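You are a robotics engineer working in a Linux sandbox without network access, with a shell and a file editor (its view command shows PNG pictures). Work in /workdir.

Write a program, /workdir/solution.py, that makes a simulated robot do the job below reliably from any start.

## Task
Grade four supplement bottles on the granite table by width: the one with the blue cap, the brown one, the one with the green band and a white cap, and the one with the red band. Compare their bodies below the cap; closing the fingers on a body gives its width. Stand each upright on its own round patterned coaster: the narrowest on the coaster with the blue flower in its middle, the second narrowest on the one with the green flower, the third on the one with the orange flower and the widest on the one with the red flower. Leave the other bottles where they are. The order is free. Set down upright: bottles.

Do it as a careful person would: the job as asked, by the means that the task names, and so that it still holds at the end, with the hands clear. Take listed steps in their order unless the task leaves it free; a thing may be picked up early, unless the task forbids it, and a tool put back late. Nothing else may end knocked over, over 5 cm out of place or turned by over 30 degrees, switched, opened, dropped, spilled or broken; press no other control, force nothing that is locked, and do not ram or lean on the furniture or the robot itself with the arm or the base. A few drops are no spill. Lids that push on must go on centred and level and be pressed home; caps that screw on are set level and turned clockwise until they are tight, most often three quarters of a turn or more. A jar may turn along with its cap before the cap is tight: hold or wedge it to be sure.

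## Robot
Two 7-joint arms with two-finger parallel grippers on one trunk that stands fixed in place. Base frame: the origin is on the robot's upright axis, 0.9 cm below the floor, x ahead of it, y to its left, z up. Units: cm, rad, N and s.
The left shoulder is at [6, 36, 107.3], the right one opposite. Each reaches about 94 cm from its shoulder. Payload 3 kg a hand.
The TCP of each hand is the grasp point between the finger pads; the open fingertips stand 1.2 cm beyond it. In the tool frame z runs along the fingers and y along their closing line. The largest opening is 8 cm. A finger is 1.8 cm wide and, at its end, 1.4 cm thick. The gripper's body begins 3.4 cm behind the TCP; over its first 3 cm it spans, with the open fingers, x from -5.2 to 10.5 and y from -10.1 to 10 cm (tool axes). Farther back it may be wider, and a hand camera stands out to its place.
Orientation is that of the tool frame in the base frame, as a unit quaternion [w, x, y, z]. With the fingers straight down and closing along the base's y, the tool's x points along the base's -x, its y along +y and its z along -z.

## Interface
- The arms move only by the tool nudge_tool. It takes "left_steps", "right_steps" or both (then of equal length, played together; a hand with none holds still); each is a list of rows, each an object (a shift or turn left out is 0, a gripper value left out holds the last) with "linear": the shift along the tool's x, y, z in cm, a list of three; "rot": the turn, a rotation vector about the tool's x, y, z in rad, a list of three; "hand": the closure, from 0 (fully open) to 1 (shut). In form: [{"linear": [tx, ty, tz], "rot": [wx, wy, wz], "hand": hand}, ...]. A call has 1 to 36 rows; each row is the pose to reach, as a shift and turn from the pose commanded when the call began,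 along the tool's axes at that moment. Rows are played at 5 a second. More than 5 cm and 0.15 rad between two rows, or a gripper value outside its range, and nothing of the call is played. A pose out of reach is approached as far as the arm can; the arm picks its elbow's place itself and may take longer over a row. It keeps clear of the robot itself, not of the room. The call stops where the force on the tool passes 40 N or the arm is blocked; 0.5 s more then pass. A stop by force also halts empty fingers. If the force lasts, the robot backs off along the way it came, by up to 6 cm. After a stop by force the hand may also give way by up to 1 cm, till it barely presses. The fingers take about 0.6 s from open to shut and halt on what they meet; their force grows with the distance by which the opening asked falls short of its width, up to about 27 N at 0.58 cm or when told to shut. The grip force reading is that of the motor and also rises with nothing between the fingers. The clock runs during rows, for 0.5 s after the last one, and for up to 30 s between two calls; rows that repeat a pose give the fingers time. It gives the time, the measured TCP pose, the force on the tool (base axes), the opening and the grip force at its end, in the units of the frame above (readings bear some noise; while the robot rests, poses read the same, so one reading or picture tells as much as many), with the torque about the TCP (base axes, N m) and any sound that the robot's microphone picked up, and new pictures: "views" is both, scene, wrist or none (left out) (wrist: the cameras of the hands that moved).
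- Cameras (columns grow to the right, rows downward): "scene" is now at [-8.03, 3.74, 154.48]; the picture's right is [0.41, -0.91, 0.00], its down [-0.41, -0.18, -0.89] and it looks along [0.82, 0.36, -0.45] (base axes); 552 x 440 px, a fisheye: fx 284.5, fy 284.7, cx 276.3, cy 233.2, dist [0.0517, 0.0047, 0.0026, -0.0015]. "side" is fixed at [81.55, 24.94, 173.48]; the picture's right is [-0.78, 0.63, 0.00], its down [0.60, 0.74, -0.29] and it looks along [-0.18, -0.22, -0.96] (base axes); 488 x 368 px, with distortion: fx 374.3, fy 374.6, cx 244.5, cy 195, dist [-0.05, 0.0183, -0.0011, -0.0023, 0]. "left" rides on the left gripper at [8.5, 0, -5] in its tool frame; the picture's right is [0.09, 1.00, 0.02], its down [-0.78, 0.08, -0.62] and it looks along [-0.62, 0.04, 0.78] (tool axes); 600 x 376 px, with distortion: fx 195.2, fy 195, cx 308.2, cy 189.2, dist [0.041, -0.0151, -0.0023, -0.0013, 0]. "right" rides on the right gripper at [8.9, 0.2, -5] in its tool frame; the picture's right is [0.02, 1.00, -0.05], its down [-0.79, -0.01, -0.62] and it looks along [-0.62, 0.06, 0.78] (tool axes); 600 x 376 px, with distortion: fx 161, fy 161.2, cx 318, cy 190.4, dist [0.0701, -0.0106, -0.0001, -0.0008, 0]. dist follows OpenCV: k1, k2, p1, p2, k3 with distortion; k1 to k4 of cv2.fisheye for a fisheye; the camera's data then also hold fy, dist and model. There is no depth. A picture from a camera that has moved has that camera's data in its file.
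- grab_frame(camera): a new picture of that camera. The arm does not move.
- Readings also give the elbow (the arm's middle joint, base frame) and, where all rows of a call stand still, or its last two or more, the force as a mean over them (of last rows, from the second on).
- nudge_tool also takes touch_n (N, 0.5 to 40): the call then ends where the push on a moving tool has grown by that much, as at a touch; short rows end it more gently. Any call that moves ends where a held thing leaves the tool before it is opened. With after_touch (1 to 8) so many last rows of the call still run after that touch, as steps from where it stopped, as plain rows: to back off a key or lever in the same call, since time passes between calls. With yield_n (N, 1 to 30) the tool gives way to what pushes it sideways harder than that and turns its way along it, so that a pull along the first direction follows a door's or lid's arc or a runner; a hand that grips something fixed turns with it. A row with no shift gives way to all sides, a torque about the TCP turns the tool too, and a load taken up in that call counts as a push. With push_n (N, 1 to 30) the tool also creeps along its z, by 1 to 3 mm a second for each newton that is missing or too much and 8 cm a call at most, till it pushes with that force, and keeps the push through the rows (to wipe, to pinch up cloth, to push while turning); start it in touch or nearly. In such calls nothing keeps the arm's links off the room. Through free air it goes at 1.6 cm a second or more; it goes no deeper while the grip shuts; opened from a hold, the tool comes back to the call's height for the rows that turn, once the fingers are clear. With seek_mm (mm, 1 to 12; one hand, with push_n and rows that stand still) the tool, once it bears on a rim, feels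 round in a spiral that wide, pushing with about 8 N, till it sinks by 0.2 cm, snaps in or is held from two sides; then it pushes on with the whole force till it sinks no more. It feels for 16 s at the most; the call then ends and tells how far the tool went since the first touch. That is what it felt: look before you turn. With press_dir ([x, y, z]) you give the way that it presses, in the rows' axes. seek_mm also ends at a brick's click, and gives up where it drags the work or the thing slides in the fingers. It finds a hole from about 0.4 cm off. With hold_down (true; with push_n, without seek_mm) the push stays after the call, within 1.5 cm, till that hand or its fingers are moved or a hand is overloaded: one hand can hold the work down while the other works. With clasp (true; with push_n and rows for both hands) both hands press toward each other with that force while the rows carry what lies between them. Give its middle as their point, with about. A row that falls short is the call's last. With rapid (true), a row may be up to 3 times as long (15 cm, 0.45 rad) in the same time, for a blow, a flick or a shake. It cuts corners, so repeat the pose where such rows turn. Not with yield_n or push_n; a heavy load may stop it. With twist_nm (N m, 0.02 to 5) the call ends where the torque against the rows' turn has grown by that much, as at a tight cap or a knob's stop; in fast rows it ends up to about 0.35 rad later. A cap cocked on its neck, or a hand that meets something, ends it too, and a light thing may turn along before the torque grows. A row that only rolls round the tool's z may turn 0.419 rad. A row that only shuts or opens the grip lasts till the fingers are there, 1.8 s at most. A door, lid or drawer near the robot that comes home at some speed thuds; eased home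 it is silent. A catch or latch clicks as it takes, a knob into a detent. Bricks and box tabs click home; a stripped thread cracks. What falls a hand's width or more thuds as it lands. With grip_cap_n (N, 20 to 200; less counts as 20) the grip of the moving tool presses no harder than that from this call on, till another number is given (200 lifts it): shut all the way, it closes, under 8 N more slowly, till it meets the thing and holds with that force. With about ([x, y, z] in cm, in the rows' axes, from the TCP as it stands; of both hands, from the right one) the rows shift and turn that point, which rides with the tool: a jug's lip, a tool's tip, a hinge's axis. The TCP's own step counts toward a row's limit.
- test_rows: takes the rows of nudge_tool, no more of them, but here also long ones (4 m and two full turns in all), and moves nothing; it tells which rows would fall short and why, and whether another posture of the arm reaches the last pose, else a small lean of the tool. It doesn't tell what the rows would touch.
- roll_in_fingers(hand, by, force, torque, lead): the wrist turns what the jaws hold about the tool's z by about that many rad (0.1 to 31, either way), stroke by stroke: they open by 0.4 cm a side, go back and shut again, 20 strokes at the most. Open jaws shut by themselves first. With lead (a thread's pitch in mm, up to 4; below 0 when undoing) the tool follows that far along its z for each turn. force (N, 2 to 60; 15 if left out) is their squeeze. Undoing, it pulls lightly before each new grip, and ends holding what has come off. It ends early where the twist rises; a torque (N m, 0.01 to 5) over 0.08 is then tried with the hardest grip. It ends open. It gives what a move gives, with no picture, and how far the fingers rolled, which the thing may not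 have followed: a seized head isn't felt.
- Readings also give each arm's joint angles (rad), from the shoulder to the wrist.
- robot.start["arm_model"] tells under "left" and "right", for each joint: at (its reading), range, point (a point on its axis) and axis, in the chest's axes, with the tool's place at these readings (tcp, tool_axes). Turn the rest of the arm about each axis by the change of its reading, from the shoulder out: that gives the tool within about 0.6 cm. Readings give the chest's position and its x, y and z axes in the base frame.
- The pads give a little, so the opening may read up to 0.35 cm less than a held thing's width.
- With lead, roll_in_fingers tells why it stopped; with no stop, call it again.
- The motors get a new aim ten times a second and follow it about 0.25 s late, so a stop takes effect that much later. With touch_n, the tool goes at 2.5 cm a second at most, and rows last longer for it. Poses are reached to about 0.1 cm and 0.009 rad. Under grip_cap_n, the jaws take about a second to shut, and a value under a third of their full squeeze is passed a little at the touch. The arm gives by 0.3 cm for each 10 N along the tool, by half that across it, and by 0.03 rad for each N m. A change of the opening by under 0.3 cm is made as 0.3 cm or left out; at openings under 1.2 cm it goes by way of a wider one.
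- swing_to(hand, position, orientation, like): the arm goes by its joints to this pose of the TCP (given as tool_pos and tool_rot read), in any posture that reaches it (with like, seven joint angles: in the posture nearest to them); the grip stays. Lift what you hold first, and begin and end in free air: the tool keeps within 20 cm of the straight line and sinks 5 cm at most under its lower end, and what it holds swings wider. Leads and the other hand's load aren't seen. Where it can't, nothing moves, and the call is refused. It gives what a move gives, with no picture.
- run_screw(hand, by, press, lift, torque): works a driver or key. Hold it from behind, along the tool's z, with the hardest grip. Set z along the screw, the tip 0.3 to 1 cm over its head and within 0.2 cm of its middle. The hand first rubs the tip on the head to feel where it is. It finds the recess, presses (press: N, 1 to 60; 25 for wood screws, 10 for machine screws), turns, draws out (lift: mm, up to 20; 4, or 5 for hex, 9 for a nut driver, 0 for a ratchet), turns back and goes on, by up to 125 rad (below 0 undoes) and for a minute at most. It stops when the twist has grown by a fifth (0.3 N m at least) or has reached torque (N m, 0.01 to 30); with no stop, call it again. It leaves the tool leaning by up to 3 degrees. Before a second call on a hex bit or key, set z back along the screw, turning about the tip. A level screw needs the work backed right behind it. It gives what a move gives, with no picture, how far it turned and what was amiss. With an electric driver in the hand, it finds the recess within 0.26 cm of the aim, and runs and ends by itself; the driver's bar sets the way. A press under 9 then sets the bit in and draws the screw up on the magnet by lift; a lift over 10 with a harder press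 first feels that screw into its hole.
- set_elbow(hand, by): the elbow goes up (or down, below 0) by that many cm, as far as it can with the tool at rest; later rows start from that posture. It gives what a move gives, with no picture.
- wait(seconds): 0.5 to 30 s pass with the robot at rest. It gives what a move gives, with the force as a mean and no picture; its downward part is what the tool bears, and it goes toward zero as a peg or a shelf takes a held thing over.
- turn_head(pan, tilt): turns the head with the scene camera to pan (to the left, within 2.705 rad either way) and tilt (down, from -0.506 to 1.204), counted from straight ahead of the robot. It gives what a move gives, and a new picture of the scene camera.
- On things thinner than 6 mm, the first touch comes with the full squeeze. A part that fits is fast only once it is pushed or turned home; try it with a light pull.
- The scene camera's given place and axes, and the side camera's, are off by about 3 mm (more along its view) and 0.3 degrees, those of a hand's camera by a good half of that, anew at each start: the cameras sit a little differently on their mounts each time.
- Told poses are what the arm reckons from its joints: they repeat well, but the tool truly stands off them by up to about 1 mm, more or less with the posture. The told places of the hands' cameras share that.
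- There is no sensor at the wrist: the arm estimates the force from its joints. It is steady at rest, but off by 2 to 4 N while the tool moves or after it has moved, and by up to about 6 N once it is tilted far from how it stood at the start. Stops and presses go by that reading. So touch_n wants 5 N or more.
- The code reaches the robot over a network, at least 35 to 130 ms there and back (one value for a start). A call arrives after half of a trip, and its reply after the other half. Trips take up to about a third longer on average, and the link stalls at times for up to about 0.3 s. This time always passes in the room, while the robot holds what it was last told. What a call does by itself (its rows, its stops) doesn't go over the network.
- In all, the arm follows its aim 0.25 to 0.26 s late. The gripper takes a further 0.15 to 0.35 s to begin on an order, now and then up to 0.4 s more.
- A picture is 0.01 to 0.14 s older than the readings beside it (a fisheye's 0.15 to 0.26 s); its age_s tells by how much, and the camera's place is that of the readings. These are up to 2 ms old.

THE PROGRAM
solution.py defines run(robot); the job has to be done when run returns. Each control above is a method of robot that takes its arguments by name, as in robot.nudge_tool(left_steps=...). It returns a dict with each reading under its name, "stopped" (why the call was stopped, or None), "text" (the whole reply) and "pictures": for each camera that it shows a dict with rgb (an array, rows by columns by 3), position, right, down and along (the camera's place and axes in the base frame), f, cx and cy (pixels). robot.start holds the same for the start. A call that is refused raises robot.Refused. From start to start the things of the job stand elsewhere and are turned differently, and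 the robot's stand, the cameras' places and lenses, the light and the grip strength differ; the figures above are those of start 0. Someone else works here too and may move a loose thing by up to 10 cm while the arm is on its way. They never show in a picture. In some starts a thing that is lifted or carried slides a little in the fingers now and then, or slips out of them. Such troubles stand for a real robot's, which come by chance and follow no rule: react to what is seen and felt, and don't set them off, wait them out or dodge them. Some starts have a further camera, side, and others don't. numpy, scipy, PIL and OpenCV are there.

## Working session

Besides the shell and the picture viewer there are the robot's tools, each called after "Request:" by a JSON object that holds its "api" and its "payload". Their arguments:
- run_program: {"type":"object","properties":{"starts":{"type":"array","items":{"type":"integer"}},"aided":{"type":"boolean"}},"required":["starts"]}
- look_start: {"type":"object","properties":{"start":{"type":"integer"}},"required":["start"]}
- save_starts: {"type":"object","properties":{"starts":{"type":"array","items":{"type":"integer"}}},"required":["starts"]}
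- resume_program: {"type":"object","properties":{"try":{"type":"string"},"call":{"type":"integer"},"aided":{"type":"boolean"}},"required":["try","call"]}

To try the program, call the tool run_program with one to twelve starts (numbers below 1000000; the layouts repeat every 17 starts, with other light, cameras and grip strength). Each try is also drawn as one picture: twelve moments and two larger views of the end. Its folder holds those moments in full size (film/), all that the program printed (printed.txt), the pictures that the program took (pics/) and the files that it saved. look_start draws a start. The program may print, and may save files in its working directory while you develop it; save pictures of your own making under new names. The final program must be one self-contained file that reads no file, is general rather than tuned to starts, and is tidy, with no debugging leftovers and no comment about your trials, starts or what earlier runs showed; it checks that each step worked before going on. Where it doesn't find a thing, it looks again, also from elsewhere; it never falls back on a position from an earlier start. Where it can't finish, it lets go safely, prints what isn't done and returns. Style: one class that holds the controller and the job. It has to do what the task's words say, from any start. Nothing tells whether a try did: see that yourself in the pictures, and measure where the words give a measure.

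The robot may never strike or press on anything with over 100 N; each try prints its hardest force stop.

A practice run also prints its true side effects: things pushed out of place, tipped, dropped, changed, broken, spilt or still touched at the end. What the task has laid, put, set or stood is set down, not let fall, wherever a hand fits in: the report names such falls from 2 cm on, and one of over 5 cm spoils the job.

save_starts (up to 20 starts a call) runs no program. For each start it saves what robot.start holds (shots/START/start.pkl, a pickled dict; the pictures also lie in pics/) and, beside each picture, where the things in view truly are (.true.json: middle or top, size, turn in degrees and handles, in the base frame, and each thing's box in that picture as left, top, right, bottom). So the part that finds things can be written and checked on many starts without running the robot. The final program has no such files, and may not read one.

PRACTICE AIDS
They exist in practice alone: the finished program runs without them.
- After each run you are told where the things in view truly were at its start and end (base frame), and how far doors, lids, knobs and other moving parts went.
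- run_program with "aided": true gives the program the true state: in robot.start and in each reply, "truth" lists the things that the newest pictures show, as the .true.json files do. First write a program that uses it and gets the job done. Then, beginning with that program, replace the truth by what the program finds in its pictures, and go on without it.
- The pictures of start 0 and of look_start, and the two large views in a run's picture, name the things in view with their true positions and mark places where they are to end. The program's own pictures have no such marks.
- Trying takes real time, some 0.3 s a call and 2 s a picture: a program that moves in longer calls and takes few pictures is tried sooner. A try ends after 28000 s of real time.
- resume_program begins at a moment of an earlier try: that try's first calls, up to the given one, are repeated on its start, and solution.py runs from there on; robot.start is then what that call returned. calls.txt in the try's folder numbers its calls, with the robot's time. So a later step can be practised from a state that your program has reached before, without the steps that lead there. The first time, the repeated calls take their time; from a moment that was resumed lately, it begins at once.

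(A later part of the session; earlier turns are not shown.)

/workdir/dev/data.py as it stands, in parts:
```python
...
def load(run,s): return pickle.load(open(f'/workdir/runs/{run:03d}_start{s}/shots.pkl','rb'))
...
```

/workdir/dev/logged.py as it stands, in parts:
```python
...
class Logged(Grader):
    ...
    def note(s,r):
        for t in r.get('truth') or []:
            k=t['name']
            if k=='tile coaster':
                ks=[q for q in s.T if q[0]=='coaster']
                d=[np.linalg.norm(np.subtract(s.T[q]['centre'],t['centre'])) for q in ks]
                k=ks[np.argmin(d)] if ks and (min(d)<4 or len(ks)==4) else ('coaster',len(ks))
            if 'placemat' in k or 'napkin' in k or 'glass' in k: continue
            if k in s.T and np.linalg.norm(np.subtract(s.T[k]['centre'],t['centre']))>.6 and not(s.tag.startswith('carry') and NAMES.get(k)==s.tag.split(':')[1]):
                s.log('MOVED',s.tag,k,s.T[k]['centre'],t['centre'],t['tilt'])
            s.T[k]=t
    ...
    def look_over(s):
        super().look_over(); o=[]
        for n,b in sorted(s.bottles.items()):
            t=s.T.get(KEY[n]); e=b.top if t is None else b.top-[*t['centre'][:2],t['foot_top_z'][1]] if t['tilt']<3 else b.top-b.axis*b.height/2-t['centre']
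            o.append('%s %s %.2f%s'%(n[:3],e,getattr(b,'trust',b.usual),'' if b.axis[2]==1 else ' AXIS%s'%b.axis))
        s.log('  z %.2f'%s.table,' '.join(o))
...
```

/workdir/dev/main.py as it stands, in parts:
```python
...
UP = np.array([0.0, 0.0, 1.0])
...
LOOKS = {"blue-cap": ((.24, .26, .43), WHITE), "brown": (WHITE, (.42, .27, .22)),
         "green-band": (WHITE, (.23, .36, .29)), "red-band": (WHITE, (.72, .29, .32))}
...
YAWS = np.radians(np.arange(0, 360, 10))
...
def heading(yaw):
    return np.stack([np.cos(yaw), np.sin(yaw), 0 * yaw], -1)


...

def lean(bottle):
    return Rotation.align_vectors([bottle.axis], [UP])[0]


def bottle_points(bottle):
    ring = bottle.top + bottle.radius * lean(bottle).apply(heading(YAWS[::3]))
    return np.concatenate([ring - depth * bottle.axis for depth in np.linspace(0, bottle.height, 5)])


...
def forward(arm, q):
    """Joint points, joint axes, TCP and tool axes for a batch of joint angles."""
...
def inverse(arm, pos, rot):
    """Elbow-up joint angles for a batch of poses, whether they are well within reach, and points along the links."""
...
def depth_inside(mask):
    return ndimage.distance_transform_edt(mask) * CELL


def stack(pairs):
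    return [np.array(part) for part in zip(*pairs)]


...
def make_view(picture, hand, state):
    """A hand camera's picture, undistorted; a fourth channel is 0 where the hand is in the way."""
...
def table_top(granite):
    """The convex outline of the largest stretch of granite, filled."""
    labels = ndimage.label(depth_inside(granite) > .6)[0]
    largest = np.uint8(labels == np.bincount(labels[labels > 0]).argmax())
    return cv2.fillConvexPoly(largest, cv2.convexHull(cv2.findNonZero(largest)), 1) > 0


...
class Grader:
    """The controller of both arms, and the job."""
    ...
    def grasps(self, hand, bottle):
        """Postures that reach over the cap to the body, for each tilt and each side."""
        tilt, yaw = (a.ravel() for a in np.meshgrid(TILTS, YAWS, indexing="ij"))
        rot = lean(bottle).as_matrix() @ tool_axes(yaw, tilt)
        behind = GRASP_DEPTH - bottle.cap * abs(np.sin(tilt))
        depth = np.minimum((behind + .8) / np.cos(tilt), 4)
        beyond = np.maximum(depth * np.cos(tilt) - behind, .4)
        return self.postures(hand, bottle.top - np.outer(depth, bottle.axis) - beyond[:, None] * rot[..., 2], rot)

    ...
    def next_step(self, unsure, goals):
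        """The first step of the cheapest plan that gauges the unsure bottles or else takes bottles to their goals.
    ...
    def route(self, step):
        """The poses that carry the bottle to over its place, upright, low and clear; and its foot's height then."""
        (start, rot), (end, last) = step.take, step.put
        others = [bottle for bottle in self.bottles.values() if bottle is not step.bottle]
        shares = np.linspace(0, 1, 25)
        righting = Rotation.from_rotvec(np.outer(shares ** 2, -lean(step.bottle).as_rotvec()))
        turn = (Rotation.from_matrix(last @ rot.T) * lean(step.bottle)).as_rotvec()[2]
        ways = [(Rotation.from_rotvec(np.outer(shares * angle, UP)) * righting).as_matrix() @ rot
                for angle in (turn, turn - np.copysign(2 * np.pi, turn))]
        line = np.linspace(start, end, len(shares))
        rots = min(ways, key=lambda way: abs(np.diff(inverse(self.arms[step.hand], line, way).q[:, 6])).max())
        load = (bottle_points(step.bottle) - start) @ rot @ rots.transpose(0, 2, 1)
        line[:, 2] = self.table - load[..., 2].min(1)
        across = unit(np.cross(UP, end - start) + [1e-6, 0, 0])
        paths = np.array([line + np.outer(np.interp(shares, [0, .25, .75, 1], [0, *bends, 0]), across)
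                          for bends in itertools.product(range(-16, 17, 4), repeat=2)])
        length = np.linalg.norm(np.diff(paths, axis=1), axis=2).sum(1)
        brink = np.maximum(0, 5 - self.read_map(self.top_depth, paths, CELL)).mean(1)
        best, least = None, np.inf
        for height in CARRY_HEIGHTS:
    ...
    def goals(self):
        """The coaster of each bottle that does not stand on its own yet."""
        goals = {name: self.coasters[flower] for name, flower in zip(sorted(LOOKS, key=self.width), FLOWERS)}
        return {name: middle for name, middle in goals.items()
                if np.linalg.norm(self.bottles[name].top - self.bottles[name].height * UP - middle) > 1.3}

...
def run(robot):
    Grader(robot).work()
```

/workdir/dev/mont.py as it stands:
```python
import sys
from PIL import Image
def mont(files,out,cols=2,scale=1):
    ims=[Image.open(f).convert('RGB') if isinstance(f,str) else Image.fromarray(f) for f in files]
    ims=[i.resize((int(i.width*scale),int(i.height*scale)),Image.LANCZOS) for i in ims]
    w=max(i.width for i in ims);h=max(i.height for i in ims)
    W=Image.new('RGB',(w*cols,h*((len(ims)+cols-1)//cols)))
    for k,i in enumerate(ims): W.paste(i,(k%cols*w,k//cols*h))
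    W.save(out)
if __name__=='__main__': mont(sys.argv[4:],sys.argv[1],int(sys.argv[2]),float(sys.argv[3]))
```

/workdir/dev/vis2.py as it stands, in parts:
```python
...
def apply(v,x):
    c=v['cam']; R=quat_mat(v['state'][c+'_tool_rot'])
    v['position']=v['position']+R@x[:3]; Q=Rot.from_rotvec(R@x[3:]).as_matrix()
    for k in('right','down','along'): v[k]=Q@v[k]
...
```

```bash
cd /workdir; grep -v touch runs/009_start110/log.txt | cut -c1-200; for s in 111 102 104 106 108; do echo == $s; grep -E "FAIL|MOVED|SHORT|STOP|REFUSED| z |real" runs/009_start$s/log.txt | cut -c1-200; done
```

```text
0 t0 survey (0, 0)
25 t22   z 75.65 blu [-0.09  0.01  0.14] 0.26 bro [-0.15 -0.01  0.2 ] 0.18 gre [-0.17  0.07  0.23] 0.16 red [-0.19  0.03  0.2 ] 0.12
36 t54 ok   red l tilt0.00 c0.3 gauge 0.73/0.0 0.75/0.3 g3.04 0.85/0.0
48 t76 ok   blu r tilt0.00 c0.1 gauge 0.93/0.0 0.76/0.0 g5.00 1.03/0.1
59 t94 ok   bro r tilt0.00 c0.2 gauge 1.15/0.1 1.30/0.2 g4.39 1.26/0.1
70 t112 ok   gre r tilt0.00 c0.3 gauge 1.25/0.1 1.10/0.1 g4.60 1.24/0.0
90 t150 ok   red l tilt0.00 c0.3 to[66. 27.] h3.7 0.74/0.2 0.82/0.3 g3.04 g2.99 coaster down[ 0.04  0.02 -0.07] g2.99 0.66/0.2
111 t186 ok   blu r tilt0.20 c0.3 to[ 86. -15.] h3.7 1.32/0.1 1.30/0.1 g4.98 g4.92 coaster down[ 0.05  0.09 -0.38] g4.92 1.08/0.2
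131 t221 ok   bro l tilt0.00 c0.3 to[80. 24.] h3.7 1.06/0.2 1.20/0.0 g4.38 g4.33 coaster down[ 0.02 -0.    0.07] g4.33 1.18/0.1
135 t231 MOVED go:green-band magnesium bottle [63.6, -1.7, 80.2] [62.5, -2.5, 80.4] 4
136 t231 MOVED go:green-band magnesium bottle [62.5, -2.5, 80.4] [59.0, -5.1, 80.6] 34
136 t231 FAIL gre r tilt0.00 c0.2 to[ 73. -18.] h3.7 0.02/0.1
136 t231 survey (0, 0)
137 t233 MOVED survey magnesium bottle [59.0, -5.1, 80.6] [62.9, -2.5, 77.9] 90
162 t264   z 75.65 blu [-0.09  0.05  0.19] 0.93 bro [-0.11 -0.08  0.34] 0.94 gre [-0.05  0.14  0.1 ] 1.13 AXIS[0.84 0.54 0.01] red [-0.16 -0.03  0.32] 0.84
164 t279 real 695
== 111
25 t22   z 75.74 blu [-0.13 -0.05 -0.02] 0.27 bro [-0.06 -0.07  0.11] 0.22 gre [-0.15 -0.03  0.08] 0.19 red [-0.12 -0.02 -0.02] 0.16
177 t268   z 75.74 blu [-0.05 -0.03  0.07] 0.85 bro [-0.03 -0.14  0.03] 0.92 gre [-0.12 -0.14  0.18] 1.04 red [-0.13 -0.05  0.09] 0.84
177 t268 real 697
== 102
25 t22   z 76.77 blu [ 0.02 -0.09 -0.11] 0.25 bro [-0.06  0.05  0.01] 0.19 gre [ 0.    0.01 -0.07] 0.18 red [-0.02  0.09 -0.01] 0.11
176 t274   z 76.77 blu [ 0.07 -0.04 -0.06] 1.04 bro [ 0.02 -0.01  0.03] 0.93 gre [-0.    0.02  0.07] 0.96 red [-0.04 -0.   -0.09] 1.24
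176 t274 real 686
== 104
25 t23   z 76.79 blu [-0.01 -0.06  0.02] 0.29 bro [-0.02  0.03  0.05] 0.19 gre [-0.03  0.05  0.07] 0.16 red [-0.08  0.02  0.07] 0.18
176 t280   z 76.79 blu [ 0.01 -0.08  0.07] 0.97 bro [0.01 0.02 0.13] 0.77 gre [-0.04 -0.08  0.16] 1.21 red [0.01 0.01 0.08] 0.65
176 t280 real 658
== 106
25 t23   z 76.37 blu [-0.05 -0.07  0.08] 0.24 bro [-0.11  0.01  0.05] 0.18 gre [-0.12  0.03  0.1 ] 0.16 red [-0.03 -0.01  0.1 ] 0.15
175 t266   z 76.37 blu [-0.04 -0.01  0.15] 1.06 bro [-0.03 -0.01  0.25] 0.96 gre [-0.12 -0.07  0.27] 1.05 red [ 0.01 -0.06  0.21] 0.92
175 t266 real 627
== 108
25 t23   z 76.19 blu [ 0.02 -0.02 -0.11] 0.25 bro [-0.11  0.04  0.03] 0.22 gre [-0.09  0.06  0.01] 0.21 red [-0.08 -0.   -0.07] 0.12
175 t284   z 76.19 blu [ 0.06  0.   -0.04] 1.07 bro [-0.07  0.1   0.09] 0.91 gre [-0.03 -0.01  0.05] 1.06 red [-0.07  0.08 -0.03] 1.24
175 t284 real 722
```

View /workdir/runs/009_start110/film.png

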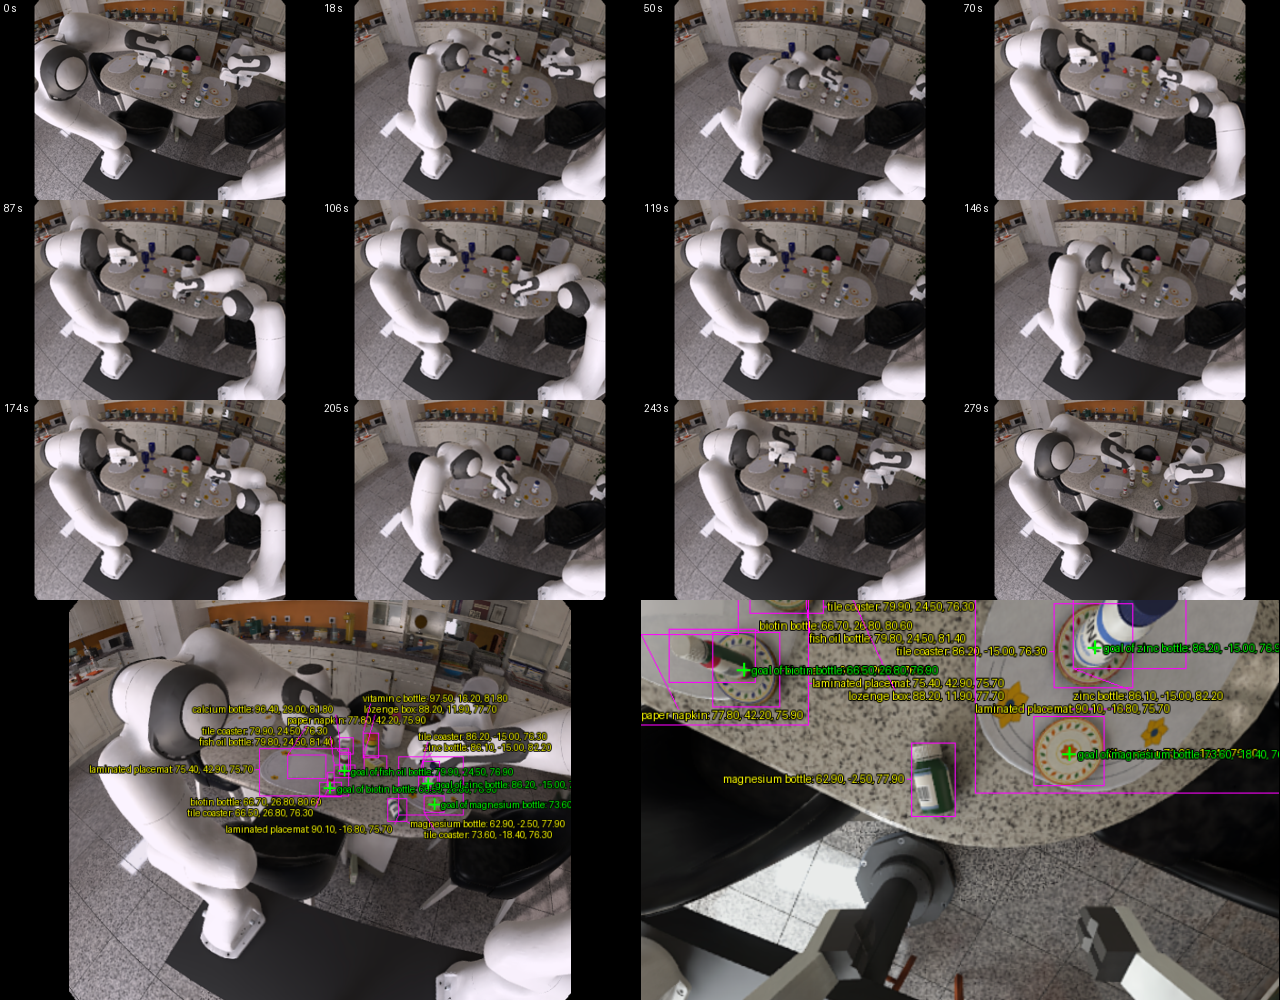

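```bash
cd /workdir/dev; cat > off.py <<'E'
from logged import *
def surveys(run):
    sh=pickle.load(open('/workdir/runs/%s/shots.pkl'%run,'rb')); sv=[x for x in sh if x['tag']=='survey']
    return [sv[i:i+16] for i in range(0,len(sv)-15,16)]
def grader(run,upto=None,cls=Grader):
    n=int(run.split('start')[1])%17
    G=cls(Record(start=pickle.load(open('/workdir/shots/%d/start.pkl'%n,'rb'))))
    for sv in surveys(run)[:upto]:
        G.survey=lambda *a:[make_view(x,x['cam'],x['state']) for x in sv]
        G.look_over()
    del G.survey
    for n,w in zip(LOOKS,(5,4.4,4.6,3)): G.gaps[n].append(w)
    return G
E
cat > t7.py <<'E'
from off import *
G=grader('009_start110'); pickle.dump(G,open('G110.pkl','wb'))
st=G.next_step([],G.goals()); print(st)
for p in(st.take,st.put): print(inverse(G.arms[st.hand],p[0][None],p[1][None]).q)
print(G.arms['right'])
E
python t7.py
```

```text
namespace(cost=np.float64(2.486517385360278), hand='left', bottle=namespace(name='green-band', top=array([66.83,  0.21, 78.04]), height=np.float64(9.482697825624065), cap=np.float64(1.9458643621644667), radius=np.float64(2.3739545218406493), cap_depth=np.float64(1.948503877987383), axis=array([0.84, 0.54, 0.01]), usual=np.float64(0.1594090860374588), trust=np.float64(1.1347137959571039)), to=namespace(name='green-band', top=array([ 73.45, -18.3 ,  86.23]), height=np.float64(9.482697825624065), cap=np.float64(1.9458643621644667), radius=np.float64(2.3739545218406493), cap_depth=np.float64(1.948503877987383), axis=array([0., 0., 1.]), usual=np.float64(0.1594090860374588), trust=np.float64(1.1347137959571039)), take=(array([64.52, -1.26, 78.47]), array([[-0.5 , -0.54, -0.68],
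       [-0.28,  0.84, -0.47],
       [ 0.82, -0.05, -0.57]])), put=(array([ 73.06, -18.07,  83.5 ]), array([[-0.71,  0.5 ,  0.49],
       [ 0.41,  0.87, -0.28],
       [-0.56,  0.  , -0.83]])))
[[0.35 1.35 0.   0.72 0.75 1.72 0.75]]
[[ 0.67  1.13  0.    1.1  -0.27  0.32  0.38]]
namespace(points=array([[  6.  , -36.01, 107.29],
       [  6.  , -36.01, 107.29],
       [  2.33, -36.68, 138.67],
       [ 10.2 , -34.41, 139.64],
       [ 46.31, -24.2 , 128.05],
       [ 46.31, -24.2 , 128.05],
       [ 54.78, -21.84, 117.35]]), axes=array([[ 0.  ,  0.  ,  1.  ],
       [-0.18,  0.98,  0.  ],
       [-0.12, -0.02,  0.99],
       [-0.28,  0.96, -0.01],
       [ 0.84,  0.23, -0.49],
       [-0.27,  0.96, -0.  ],
       [ 0.  , -0.  , -1.  ]]), tcp=array([ 54.79, -21.84, 107.35]), tool=array([[-1., -0.,  0.],
       [-0.,  1., -0.],
       [-0., -0., -1.]]), at=array([ 0.18, -0.12,  0.1 ,  2.2 ,  0.01,  1.06,  0.27]), range=array([[-2.86,  2.86],
       [-1.73,  1.73],
       [-2.86,  2.86],
       [ 0.1 ,  3.04],
       [-2.86,  2.86],
       [-0.58,  3.12],
       [-3.65,  2.08]]))
```

```bash
cd /workdir/dev; cat data.py; python - <<'E'
s=open('main.py').read()
def rep(a,b):
    global s
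    assert s.count(a)==1,(s.count(a),a)
    s=s.replace(a,b)
a=s.index('        (start, rot), (end, last) = step.take, step.put')
b=s.index('        load = (bottle_points(step.bottle) - start)')
s=s[:a]+'''        (start, rot), end, arm = step.take, step.put[0], self.arms[step.hand]
        others = [bottle for bottle in self.bottles.values() if bottle is not step.bottle]
        shares = np.linspace(0, 1, 25)
        line, rots = forward(arm, np.linspace(*inverse(arm, *stack([step.take, step.put])).q, len(shares)))[2:]
        if step.bottle.axis[2] == 1:
            rots = np.array([lean(turned @ rot[2]).T @ turned for turned in rots])
'''+s[b:]
rep('''def lean(bottle):
    return Rotation.align_vectors([bottle.axis], [UP])[0]
''','''def lean(axis):
    """The smallest rotation from upright to this axis."""
    return Rotation.align_vectors([axis], [UP])[0].as_matrix()
''')
rep('bottle.radius * lean(bottle).apply(heading(YAWS[::3]))','bottle.radius * heading(YAWS[::3]) @ lean(bottle.axis).T')
rep('lean(bottle).as_matrix() @ tool_axes','lean(bottle.axis) @ tool_axes')
open('main.py','w').write(s)
E
cat > mkG.py <<'E'
from off import *
import glob,os
os.makedirs('G',exist_ok=True)
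for d in sorted(glob.glob('/workdir/runs/00[36]_start*'))[int(sys.argv[1])::2]:
    n=int(d.split('start')[1])
    sv=[x for x in pickle.load(open(d+'/shots.pkl','rb')) if x['tag']=='survey'][:12]
    G=Grader(Record(start=pickle.load(open('/workdir/shots/%d/start.pkl'%(n%17),'rb'))))
    G.survey=lambda *a:[make_view(x,x['cam'],x['state']) for x in sv]
    try: G.look_over()
    except RuntimeError as e: print(n,e); continue
    del G.survey
    for k,w in zip(LOOKS,(5,4.4,4.6,3)): G.gaps[k].append(w)
    G.truth=sv[-1]['truth']
    pickle.dump(G,open('G/%d.pkl'%n,'wb')); print(n,[round(float(b.usual),2) for b in G.bottles.values()],flush=True)
E
export OMP_NUM_THREADS=1 OPENBLAS_NUM_THREADS=1; python mkG.py 0 & python mkG.py 1; wait
```

```text
from per import *
import pickle,os,time,glob
from mont import mont
NAMES={'zinc bottle':'blue cap','fish oil bottle':'brown','magnesium bottle':'green band','biotin bottle':'red band'}
np.set_printoptions(suppress=True,linewidth=200,precision=2)
def load(run,s): return pickle.load(open(f'/workdir/runs/{run:03d}_start{s}/shots.pkl','rb'))
def get(run,s):
    sh=[x for x in load(run,s) if x['cam'] in HANDS]
    if run==3:
        d={}
        for x in sh[:14]:
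            for t in x['truth']: d[t['name'],tuple(t['centre'])]=t
        for i,x in enumerate(sh): x['truth']=list(d.values()); x['tag']='start' if i<2 else 'survey' if i<14 else 'hover:'+['brown','green band','red band','blue cap'][i-14]
    V=[]
    for x in sh:
        v=make_view(x,x['cam'],x['state']); v.tag=x['tag']; v.truth=x['truth']; v.state=x['state']; V.append(v)
    sv=[v for v in V if v.tag=='survey']; first=V[:2]+sv[:12]
    cast={h:colour_cast([v for v in first if v.hand==h],76.2) for h in HANDS}
    for v in V: balance(v,cast[v.hand])
    f=f'cache/c{run}_{s}.pkl'
    if not os.path.exists(f):
        c=[changed(v) for v in first]
        z=max(np.arange(72,81,.3),key=lambda z:agreement(c,z,(60,100,-10,35)).mean())
        pickle.dump(calibrate(c,z),open(f,'wb'))
    z,m=pickle.load(open(f,'rb'))
    for v in V: mount(v,m[v.hand])
    return Record(z=z,surveys=[sv[i:i+12] for i in range(0,len(sv)-11,12)],other=[v for v in V[2:] if v.tag!='survey'],name=f'{run}_{s}')
SETS=[(3,s) for s in range(9)]+[(6,s) for s in (9,10,11,12,13,14,15,16,19,21)]
def tb(v): return {NAMES[t['name']]:t for t in v.truth if t['name'] in NAMES}
def ttop(t): return np.array([*t['centre'][:2],t['foot_top_z'][1]])
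def show(im): return np.uint8(np.clip(im[...,:3]*200,0,255))Traceback (most recent call last):
  File "/workdir/dev/mkG.py", line 6, in <module>
    sv=[x for x in pickle.load(open(d+'/shots.pkl','rb')) if x['tag']=='survey'][:12]
                                                             ~^^^^^^^
KeyError: 'tag'
Traceback (most recent call last):
  File "/workdir/dev/mkG.py", line 6, in <module>
    sv=[x for x in pickle.load(open(d+'/shots.pkl','rb')) if x['tag']=='survey'][:12]
                                                             ~^^^^^^^
KeyError: 'tag'
```

```bash
cd /workdir/dev; python - <<'E'
s=open('mkG.py').read()
s=s.replace("""    sv=[x for x in pickle.load(open(d+'/shots.pkl','rb')) if x['tag']=='survey'][:12]
""","""    sv=[x for x in pickle.load(open(d+'/shots.pkl','rb')) if x['cam'] in HANDS]
    sv=sv[2:14] if '003_' in d else [x for x in sv if x['tag']=='survey'][:12]
""").replace("G.truth=sv[-1]['truth']","G.truth=list({(t['name'],tuple(np.round(t['centre']))):t for x in sv for t in x['truth']}.values())")
open('mkG.py','w').write(s)
E
export OMP_NUM_THREADS=1 OPENBLAS_NUM_THREADS=1; python mkG.py 0 & python mkG.py 1; wait
cat > t8.py <<'E'
from off import *
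from mont import mont
import glob
ims=[]
for n in range(17):
    G=pickle.load(open('G/%d.pkl'%n,'rb'))
    h=(G.clutter==0).sum(2)*.5
    im=cv2.applyColorMap(np.uint8(np.clip(h*14,0,255)),cv2.COLORMAP_JET)[...,::-1].copy(); im[(h==0)]=60; im[(h==0)&(G.top_depth[::2,::2]>0)]=130
    im=cv2.resize(im,None,fx=2,fy=2,interpolation=cv2.INTER_NEAREST)
    px=lambda p:(int((p[1]-AREA[2])/CELL),int((p[0]-AREA[0])/CELL))
    for t in G.truth:
        if 'placemat' in t['name'] or 'napkin' in t['name']: continue
        r=4.6 if 'coaster' in t['name'] else 2.4
        cv2.circle(im,px(t['centre']),int(r/CELL),(255,255,255) if t['name'] in NAMES else (0,0,0),1)
    im=im[::-1,::-1].copy(); cv2.putText(im,str(n),(5,20),0,.6,(255,255,255),1); ims.append(im)
ims+= [ims[0]*0]*3
cv2.imwrite('/tmp/a.png',np.vstack([np.hstack(ims[i:i+4]) for i in range(0,20,4)])[...,::-1])
E
python t8.py
```

```text
0 [0.29, 0.2, 0.18, 0.13]
1 [0.31, 0.22, 0.21, 0.14]
2 [0.29, 0.21, 0.2, 0.16]
3 [0.3, 0.18, 0.14, 0.16]
4 [0.27, 0.19, 0.19, 0.14]
5 [0.31, 0.23, 0.21, 0.21]
6 [0.28, 0.22, 0.21, 0.14]
7 [0.3, 0.24, 0.22, 0.13]
8 [0.28, 0.24, 0.18, 0.21]
10 [0.26, 0.22, 0.21, 0.09]
11 [0.28, 0.21, 0.17, 0.11]
12 [0.3, 0.18, 0.18, 0.21]
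13 [0.27, 0.21, 0.18, 0.13]
14 [0.29, 0.22, 0.18, 0.12]
15 [0.29, 0.21, 0.19, 0.14]
16 [0.28, 0.22, 0.22, 0.17]
19 [0.28, 0.15, 0.19, 0.17]
21 [0.25, 0.16, 0.16, 0.14]
9 [0.25, 0.21, 0.18, 0.14]
```

View /tmp/a.png

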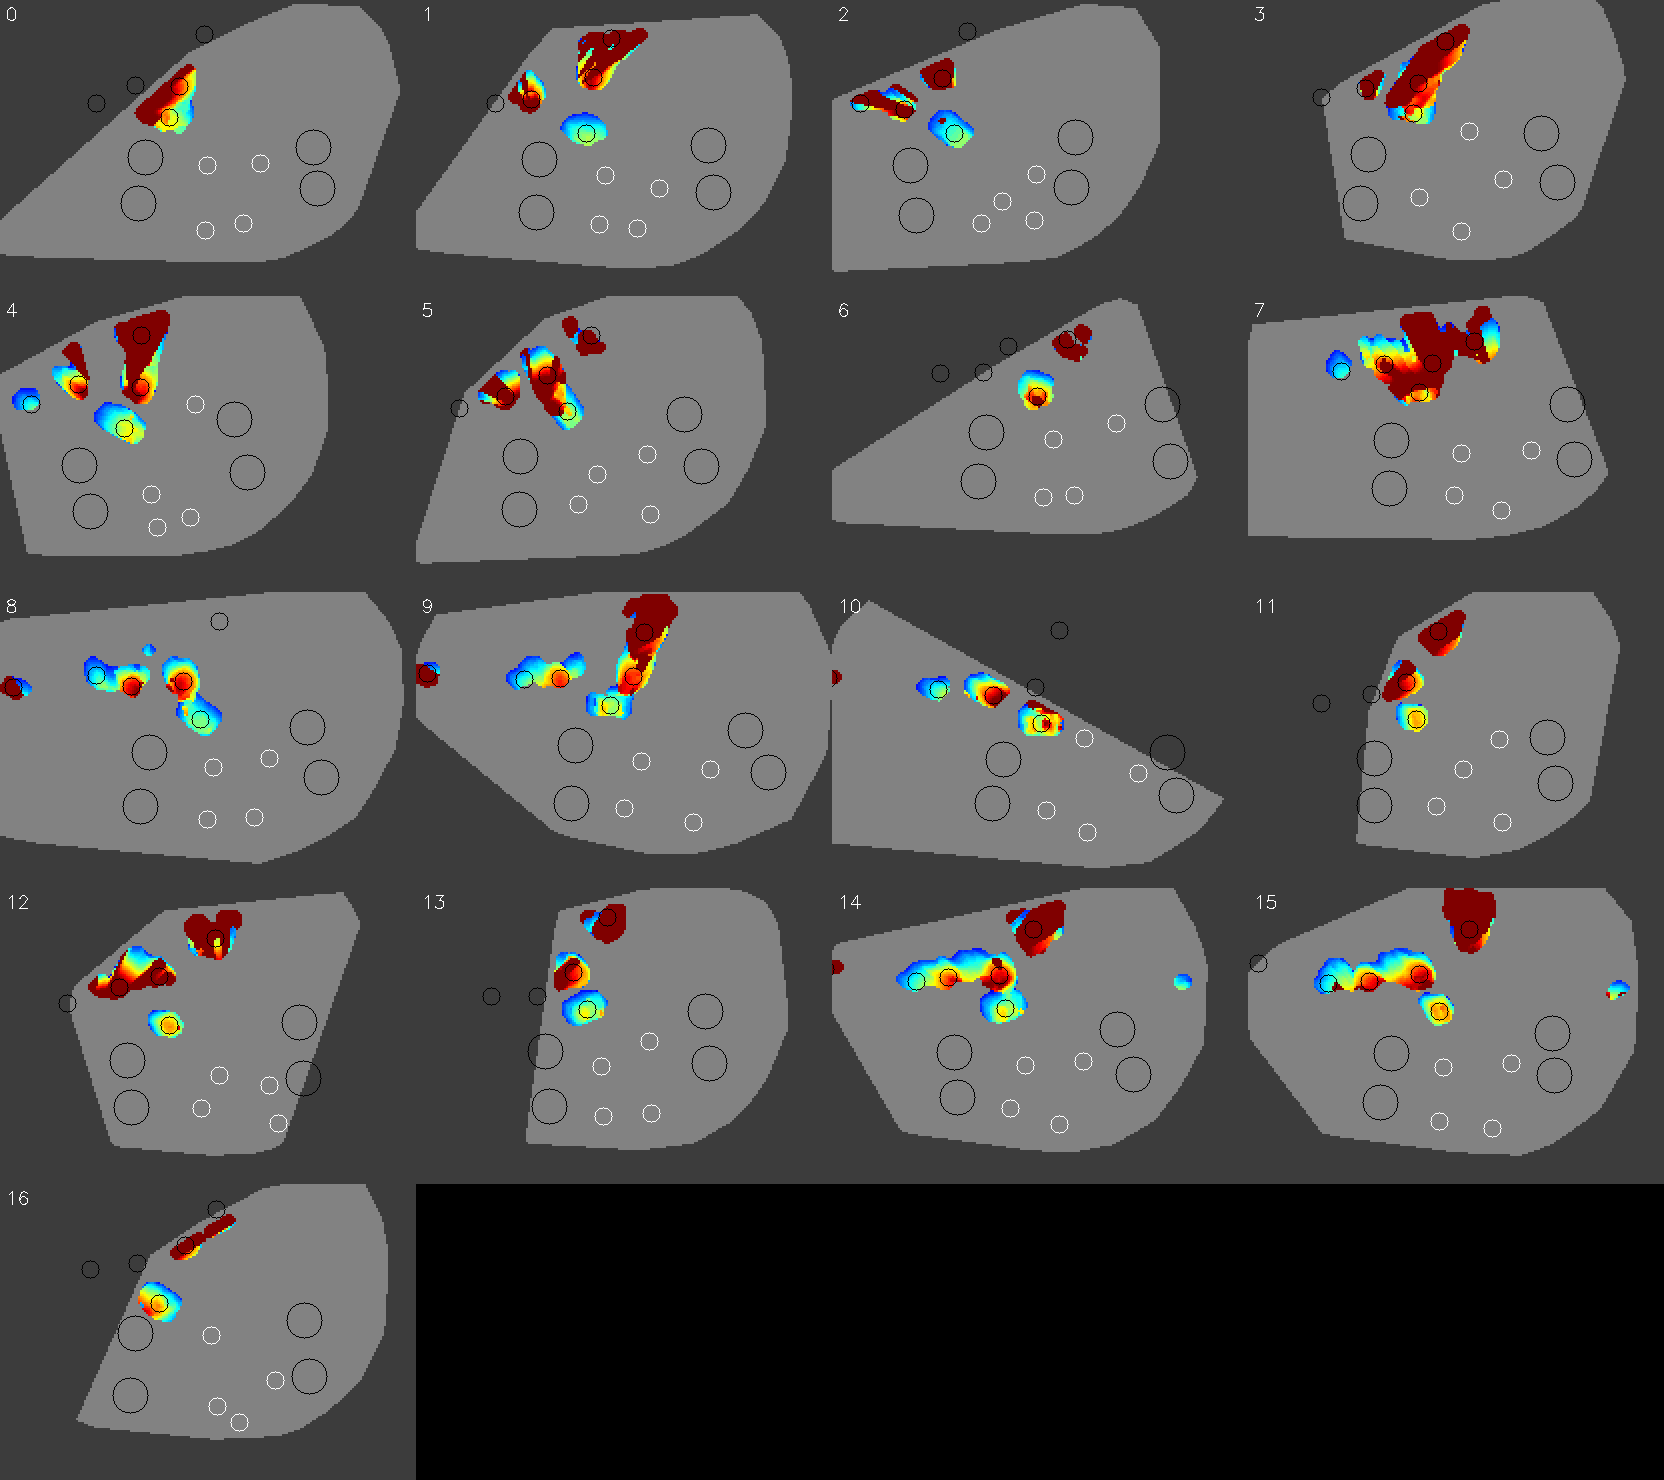

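```bash
cd /workdir/dev; cat > mkG2.py <<'E'
from off import *
import glob,os
for d in sorted(sum([glob.glob('/workdir/runs/%s_start*'%r) for r in sys.argv[2:]],[]))[int(sys.argv[1])::2]:
    run=os.path.basename(d); n=int(d.split('start')[1]); G=grader(run,1); G.truth=surveys(run)[0][-1]['truth']
    pickle.dump(G,open('G/n%d.pkl'%n,'wb'))
E
export OMP_NUM_THREADS=1 OPENBLAS_NUM_THREADS=1; python mkG2.py 0 007 009 & python mkG2.py 1 007 009; wait
cat > t9.py <<'E'
from off import *
import glob
ims=[]
for f in sorted(glob.glob('G/n*.pkl'))+['G/%d.pkl'%n for n in (0,6,10,11,12,13,16,3)]:
    G=pickle.load(open(f,'rb'))
    im=np.uint8(np.dstack([(G.granite_depth>0)*255,(G.granite_depth>.6)*255,(G.top_depth>0)*120]))
    im[G.granite_depth>1.6]=(0,160,0)
    im=im[::-1,::-1].copy(); cv2.putText(im,f,(5,20),0,.6,(255,255,255),1); ims.append(im)
cv2.imwrite('/tmp/a.png',np.vstack([np.hstack(ims[i:i+4]) for i in range(0,16,4)])[...,::-1])
E
python t9.py
```

```text
(no output)
```

View /tmp/a.png

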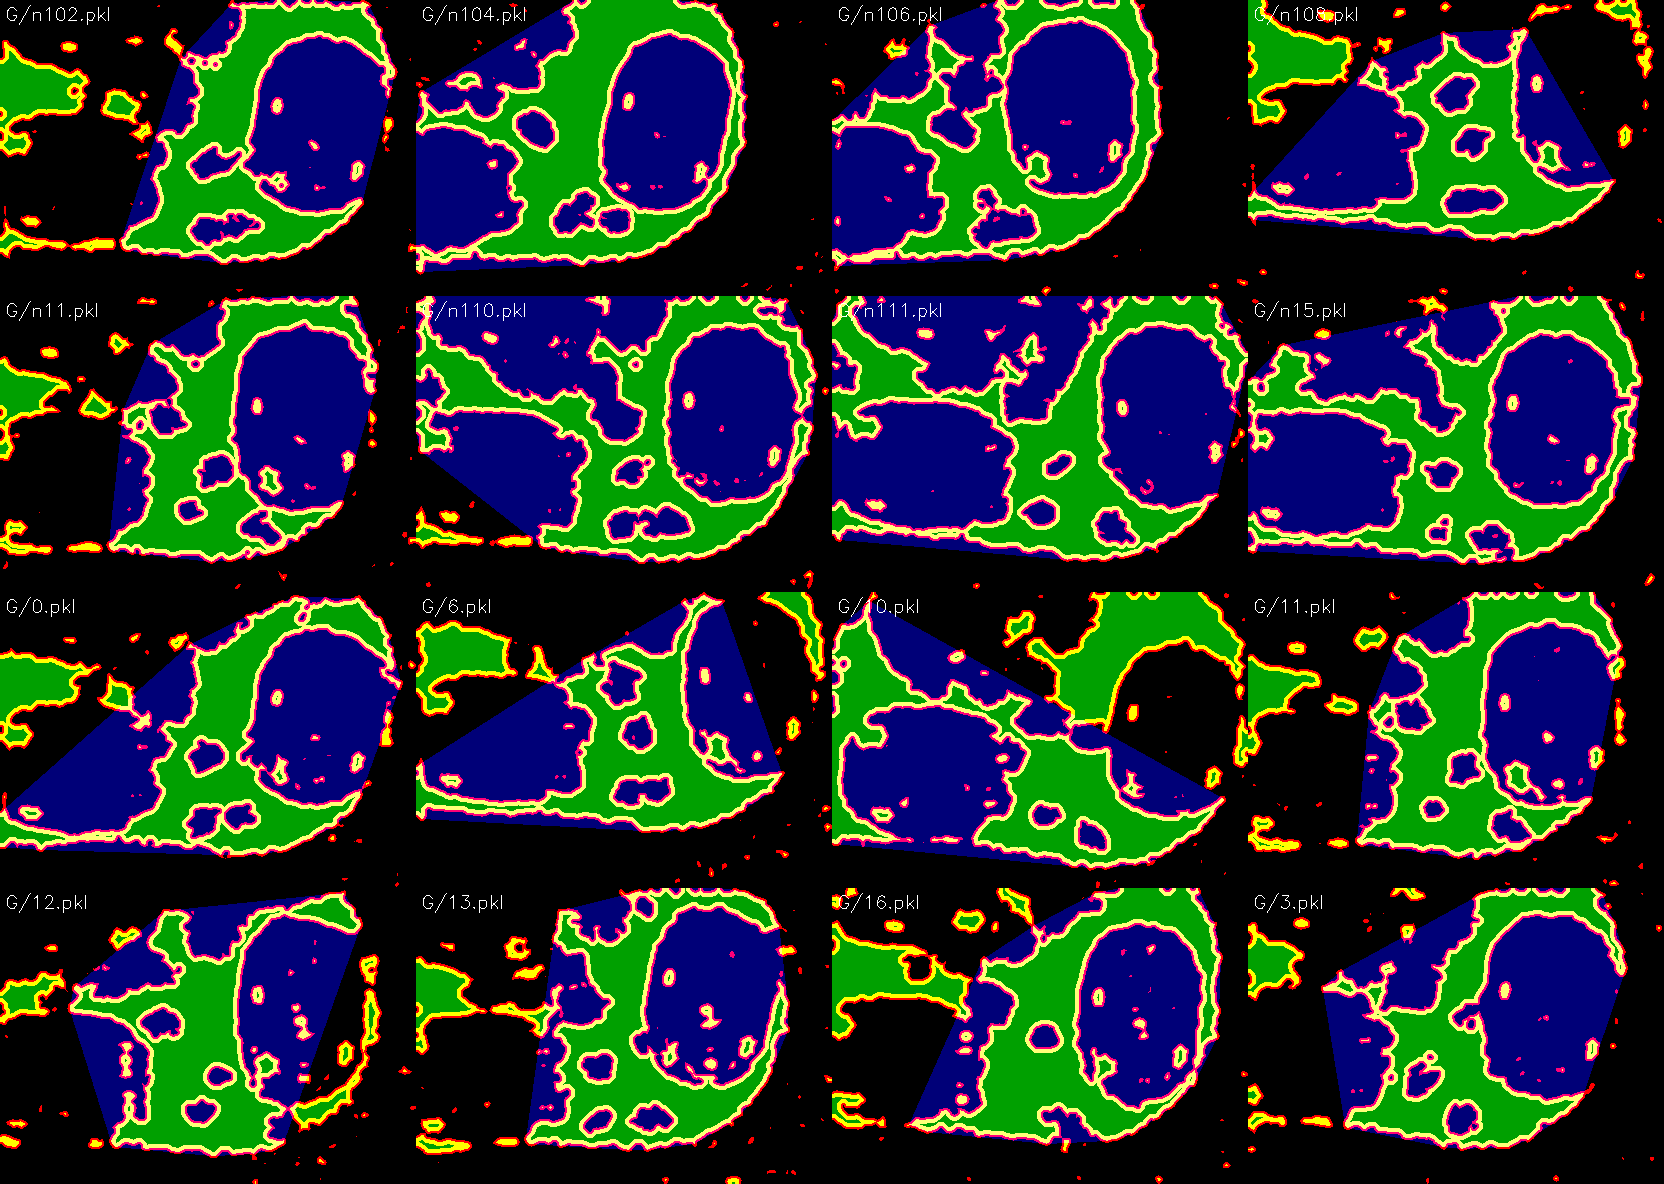

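```bash
cd /workdir/dev; cat > ed.py <<'E'
class Ed:
    def __init__(s,f='/workdir/dev/main.py'): s.f=f; s.s=open(f).read()
    def __call__(s,a,b):
        assert s.s.count(a)==1,(s.s.count(a),a)
        s.s=s.s.replace(a,b)
    def between(s,a,b,new):
        i=s.s.index(a); j=s.s.index(b,i); s.s=s.s[:i]+new+s.s[j:]
    def save(s): open(s.f,'w').write(s.s)
E
python - <<'E'
from ed import Ed
r=Ed()
r.between('def table_top(granite):','def colour_cast','''def table_top(granite):
    """The convex outline of all broad stretches of granite, filled."""
    depth = depth_inside(granite)
    broad = np.uint8(ndimage.binary_propagation(depth > 1.1, mask=depth > .6))
    return cv2.fillConvexPoly(broad, cv2.convexHull(cv2.findNonZero(broad)), 1) > 0


''')
r.save()
E
grep -n "lean(" main.py
export OMP_NUM_THREADS=1 OPENBLAS_NUM_THREADS=1; (python mkG.py 0; python mkG2.py 0 007 009) >/dev/null & (python mkG.py 1; python mkG2.py 1 007 009) > /dev/null; wait
sed -i "s/for n in range(17):/for n in [1,3,5,7,9,10,12,13,14,16,19,21]+'n102 n104 n106 n108 n11 n110 n111 n15'.split():/; s#G/%d.pkl#G/%s.pkl#; /ims+= /d" t8.py; python t8.py
```

```text
88:def lean(axis):
94:    ring = bottle.top + bottle.radius * heading(YAWS[::3]) @ lean(bottle.axis).T
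773:        rot = lean(bottle.axis) @ tool_axes(yaw, tilt)
858:            rots = np.array([lean(turned @ rot[2]).T @ turned for turned in rots])
```

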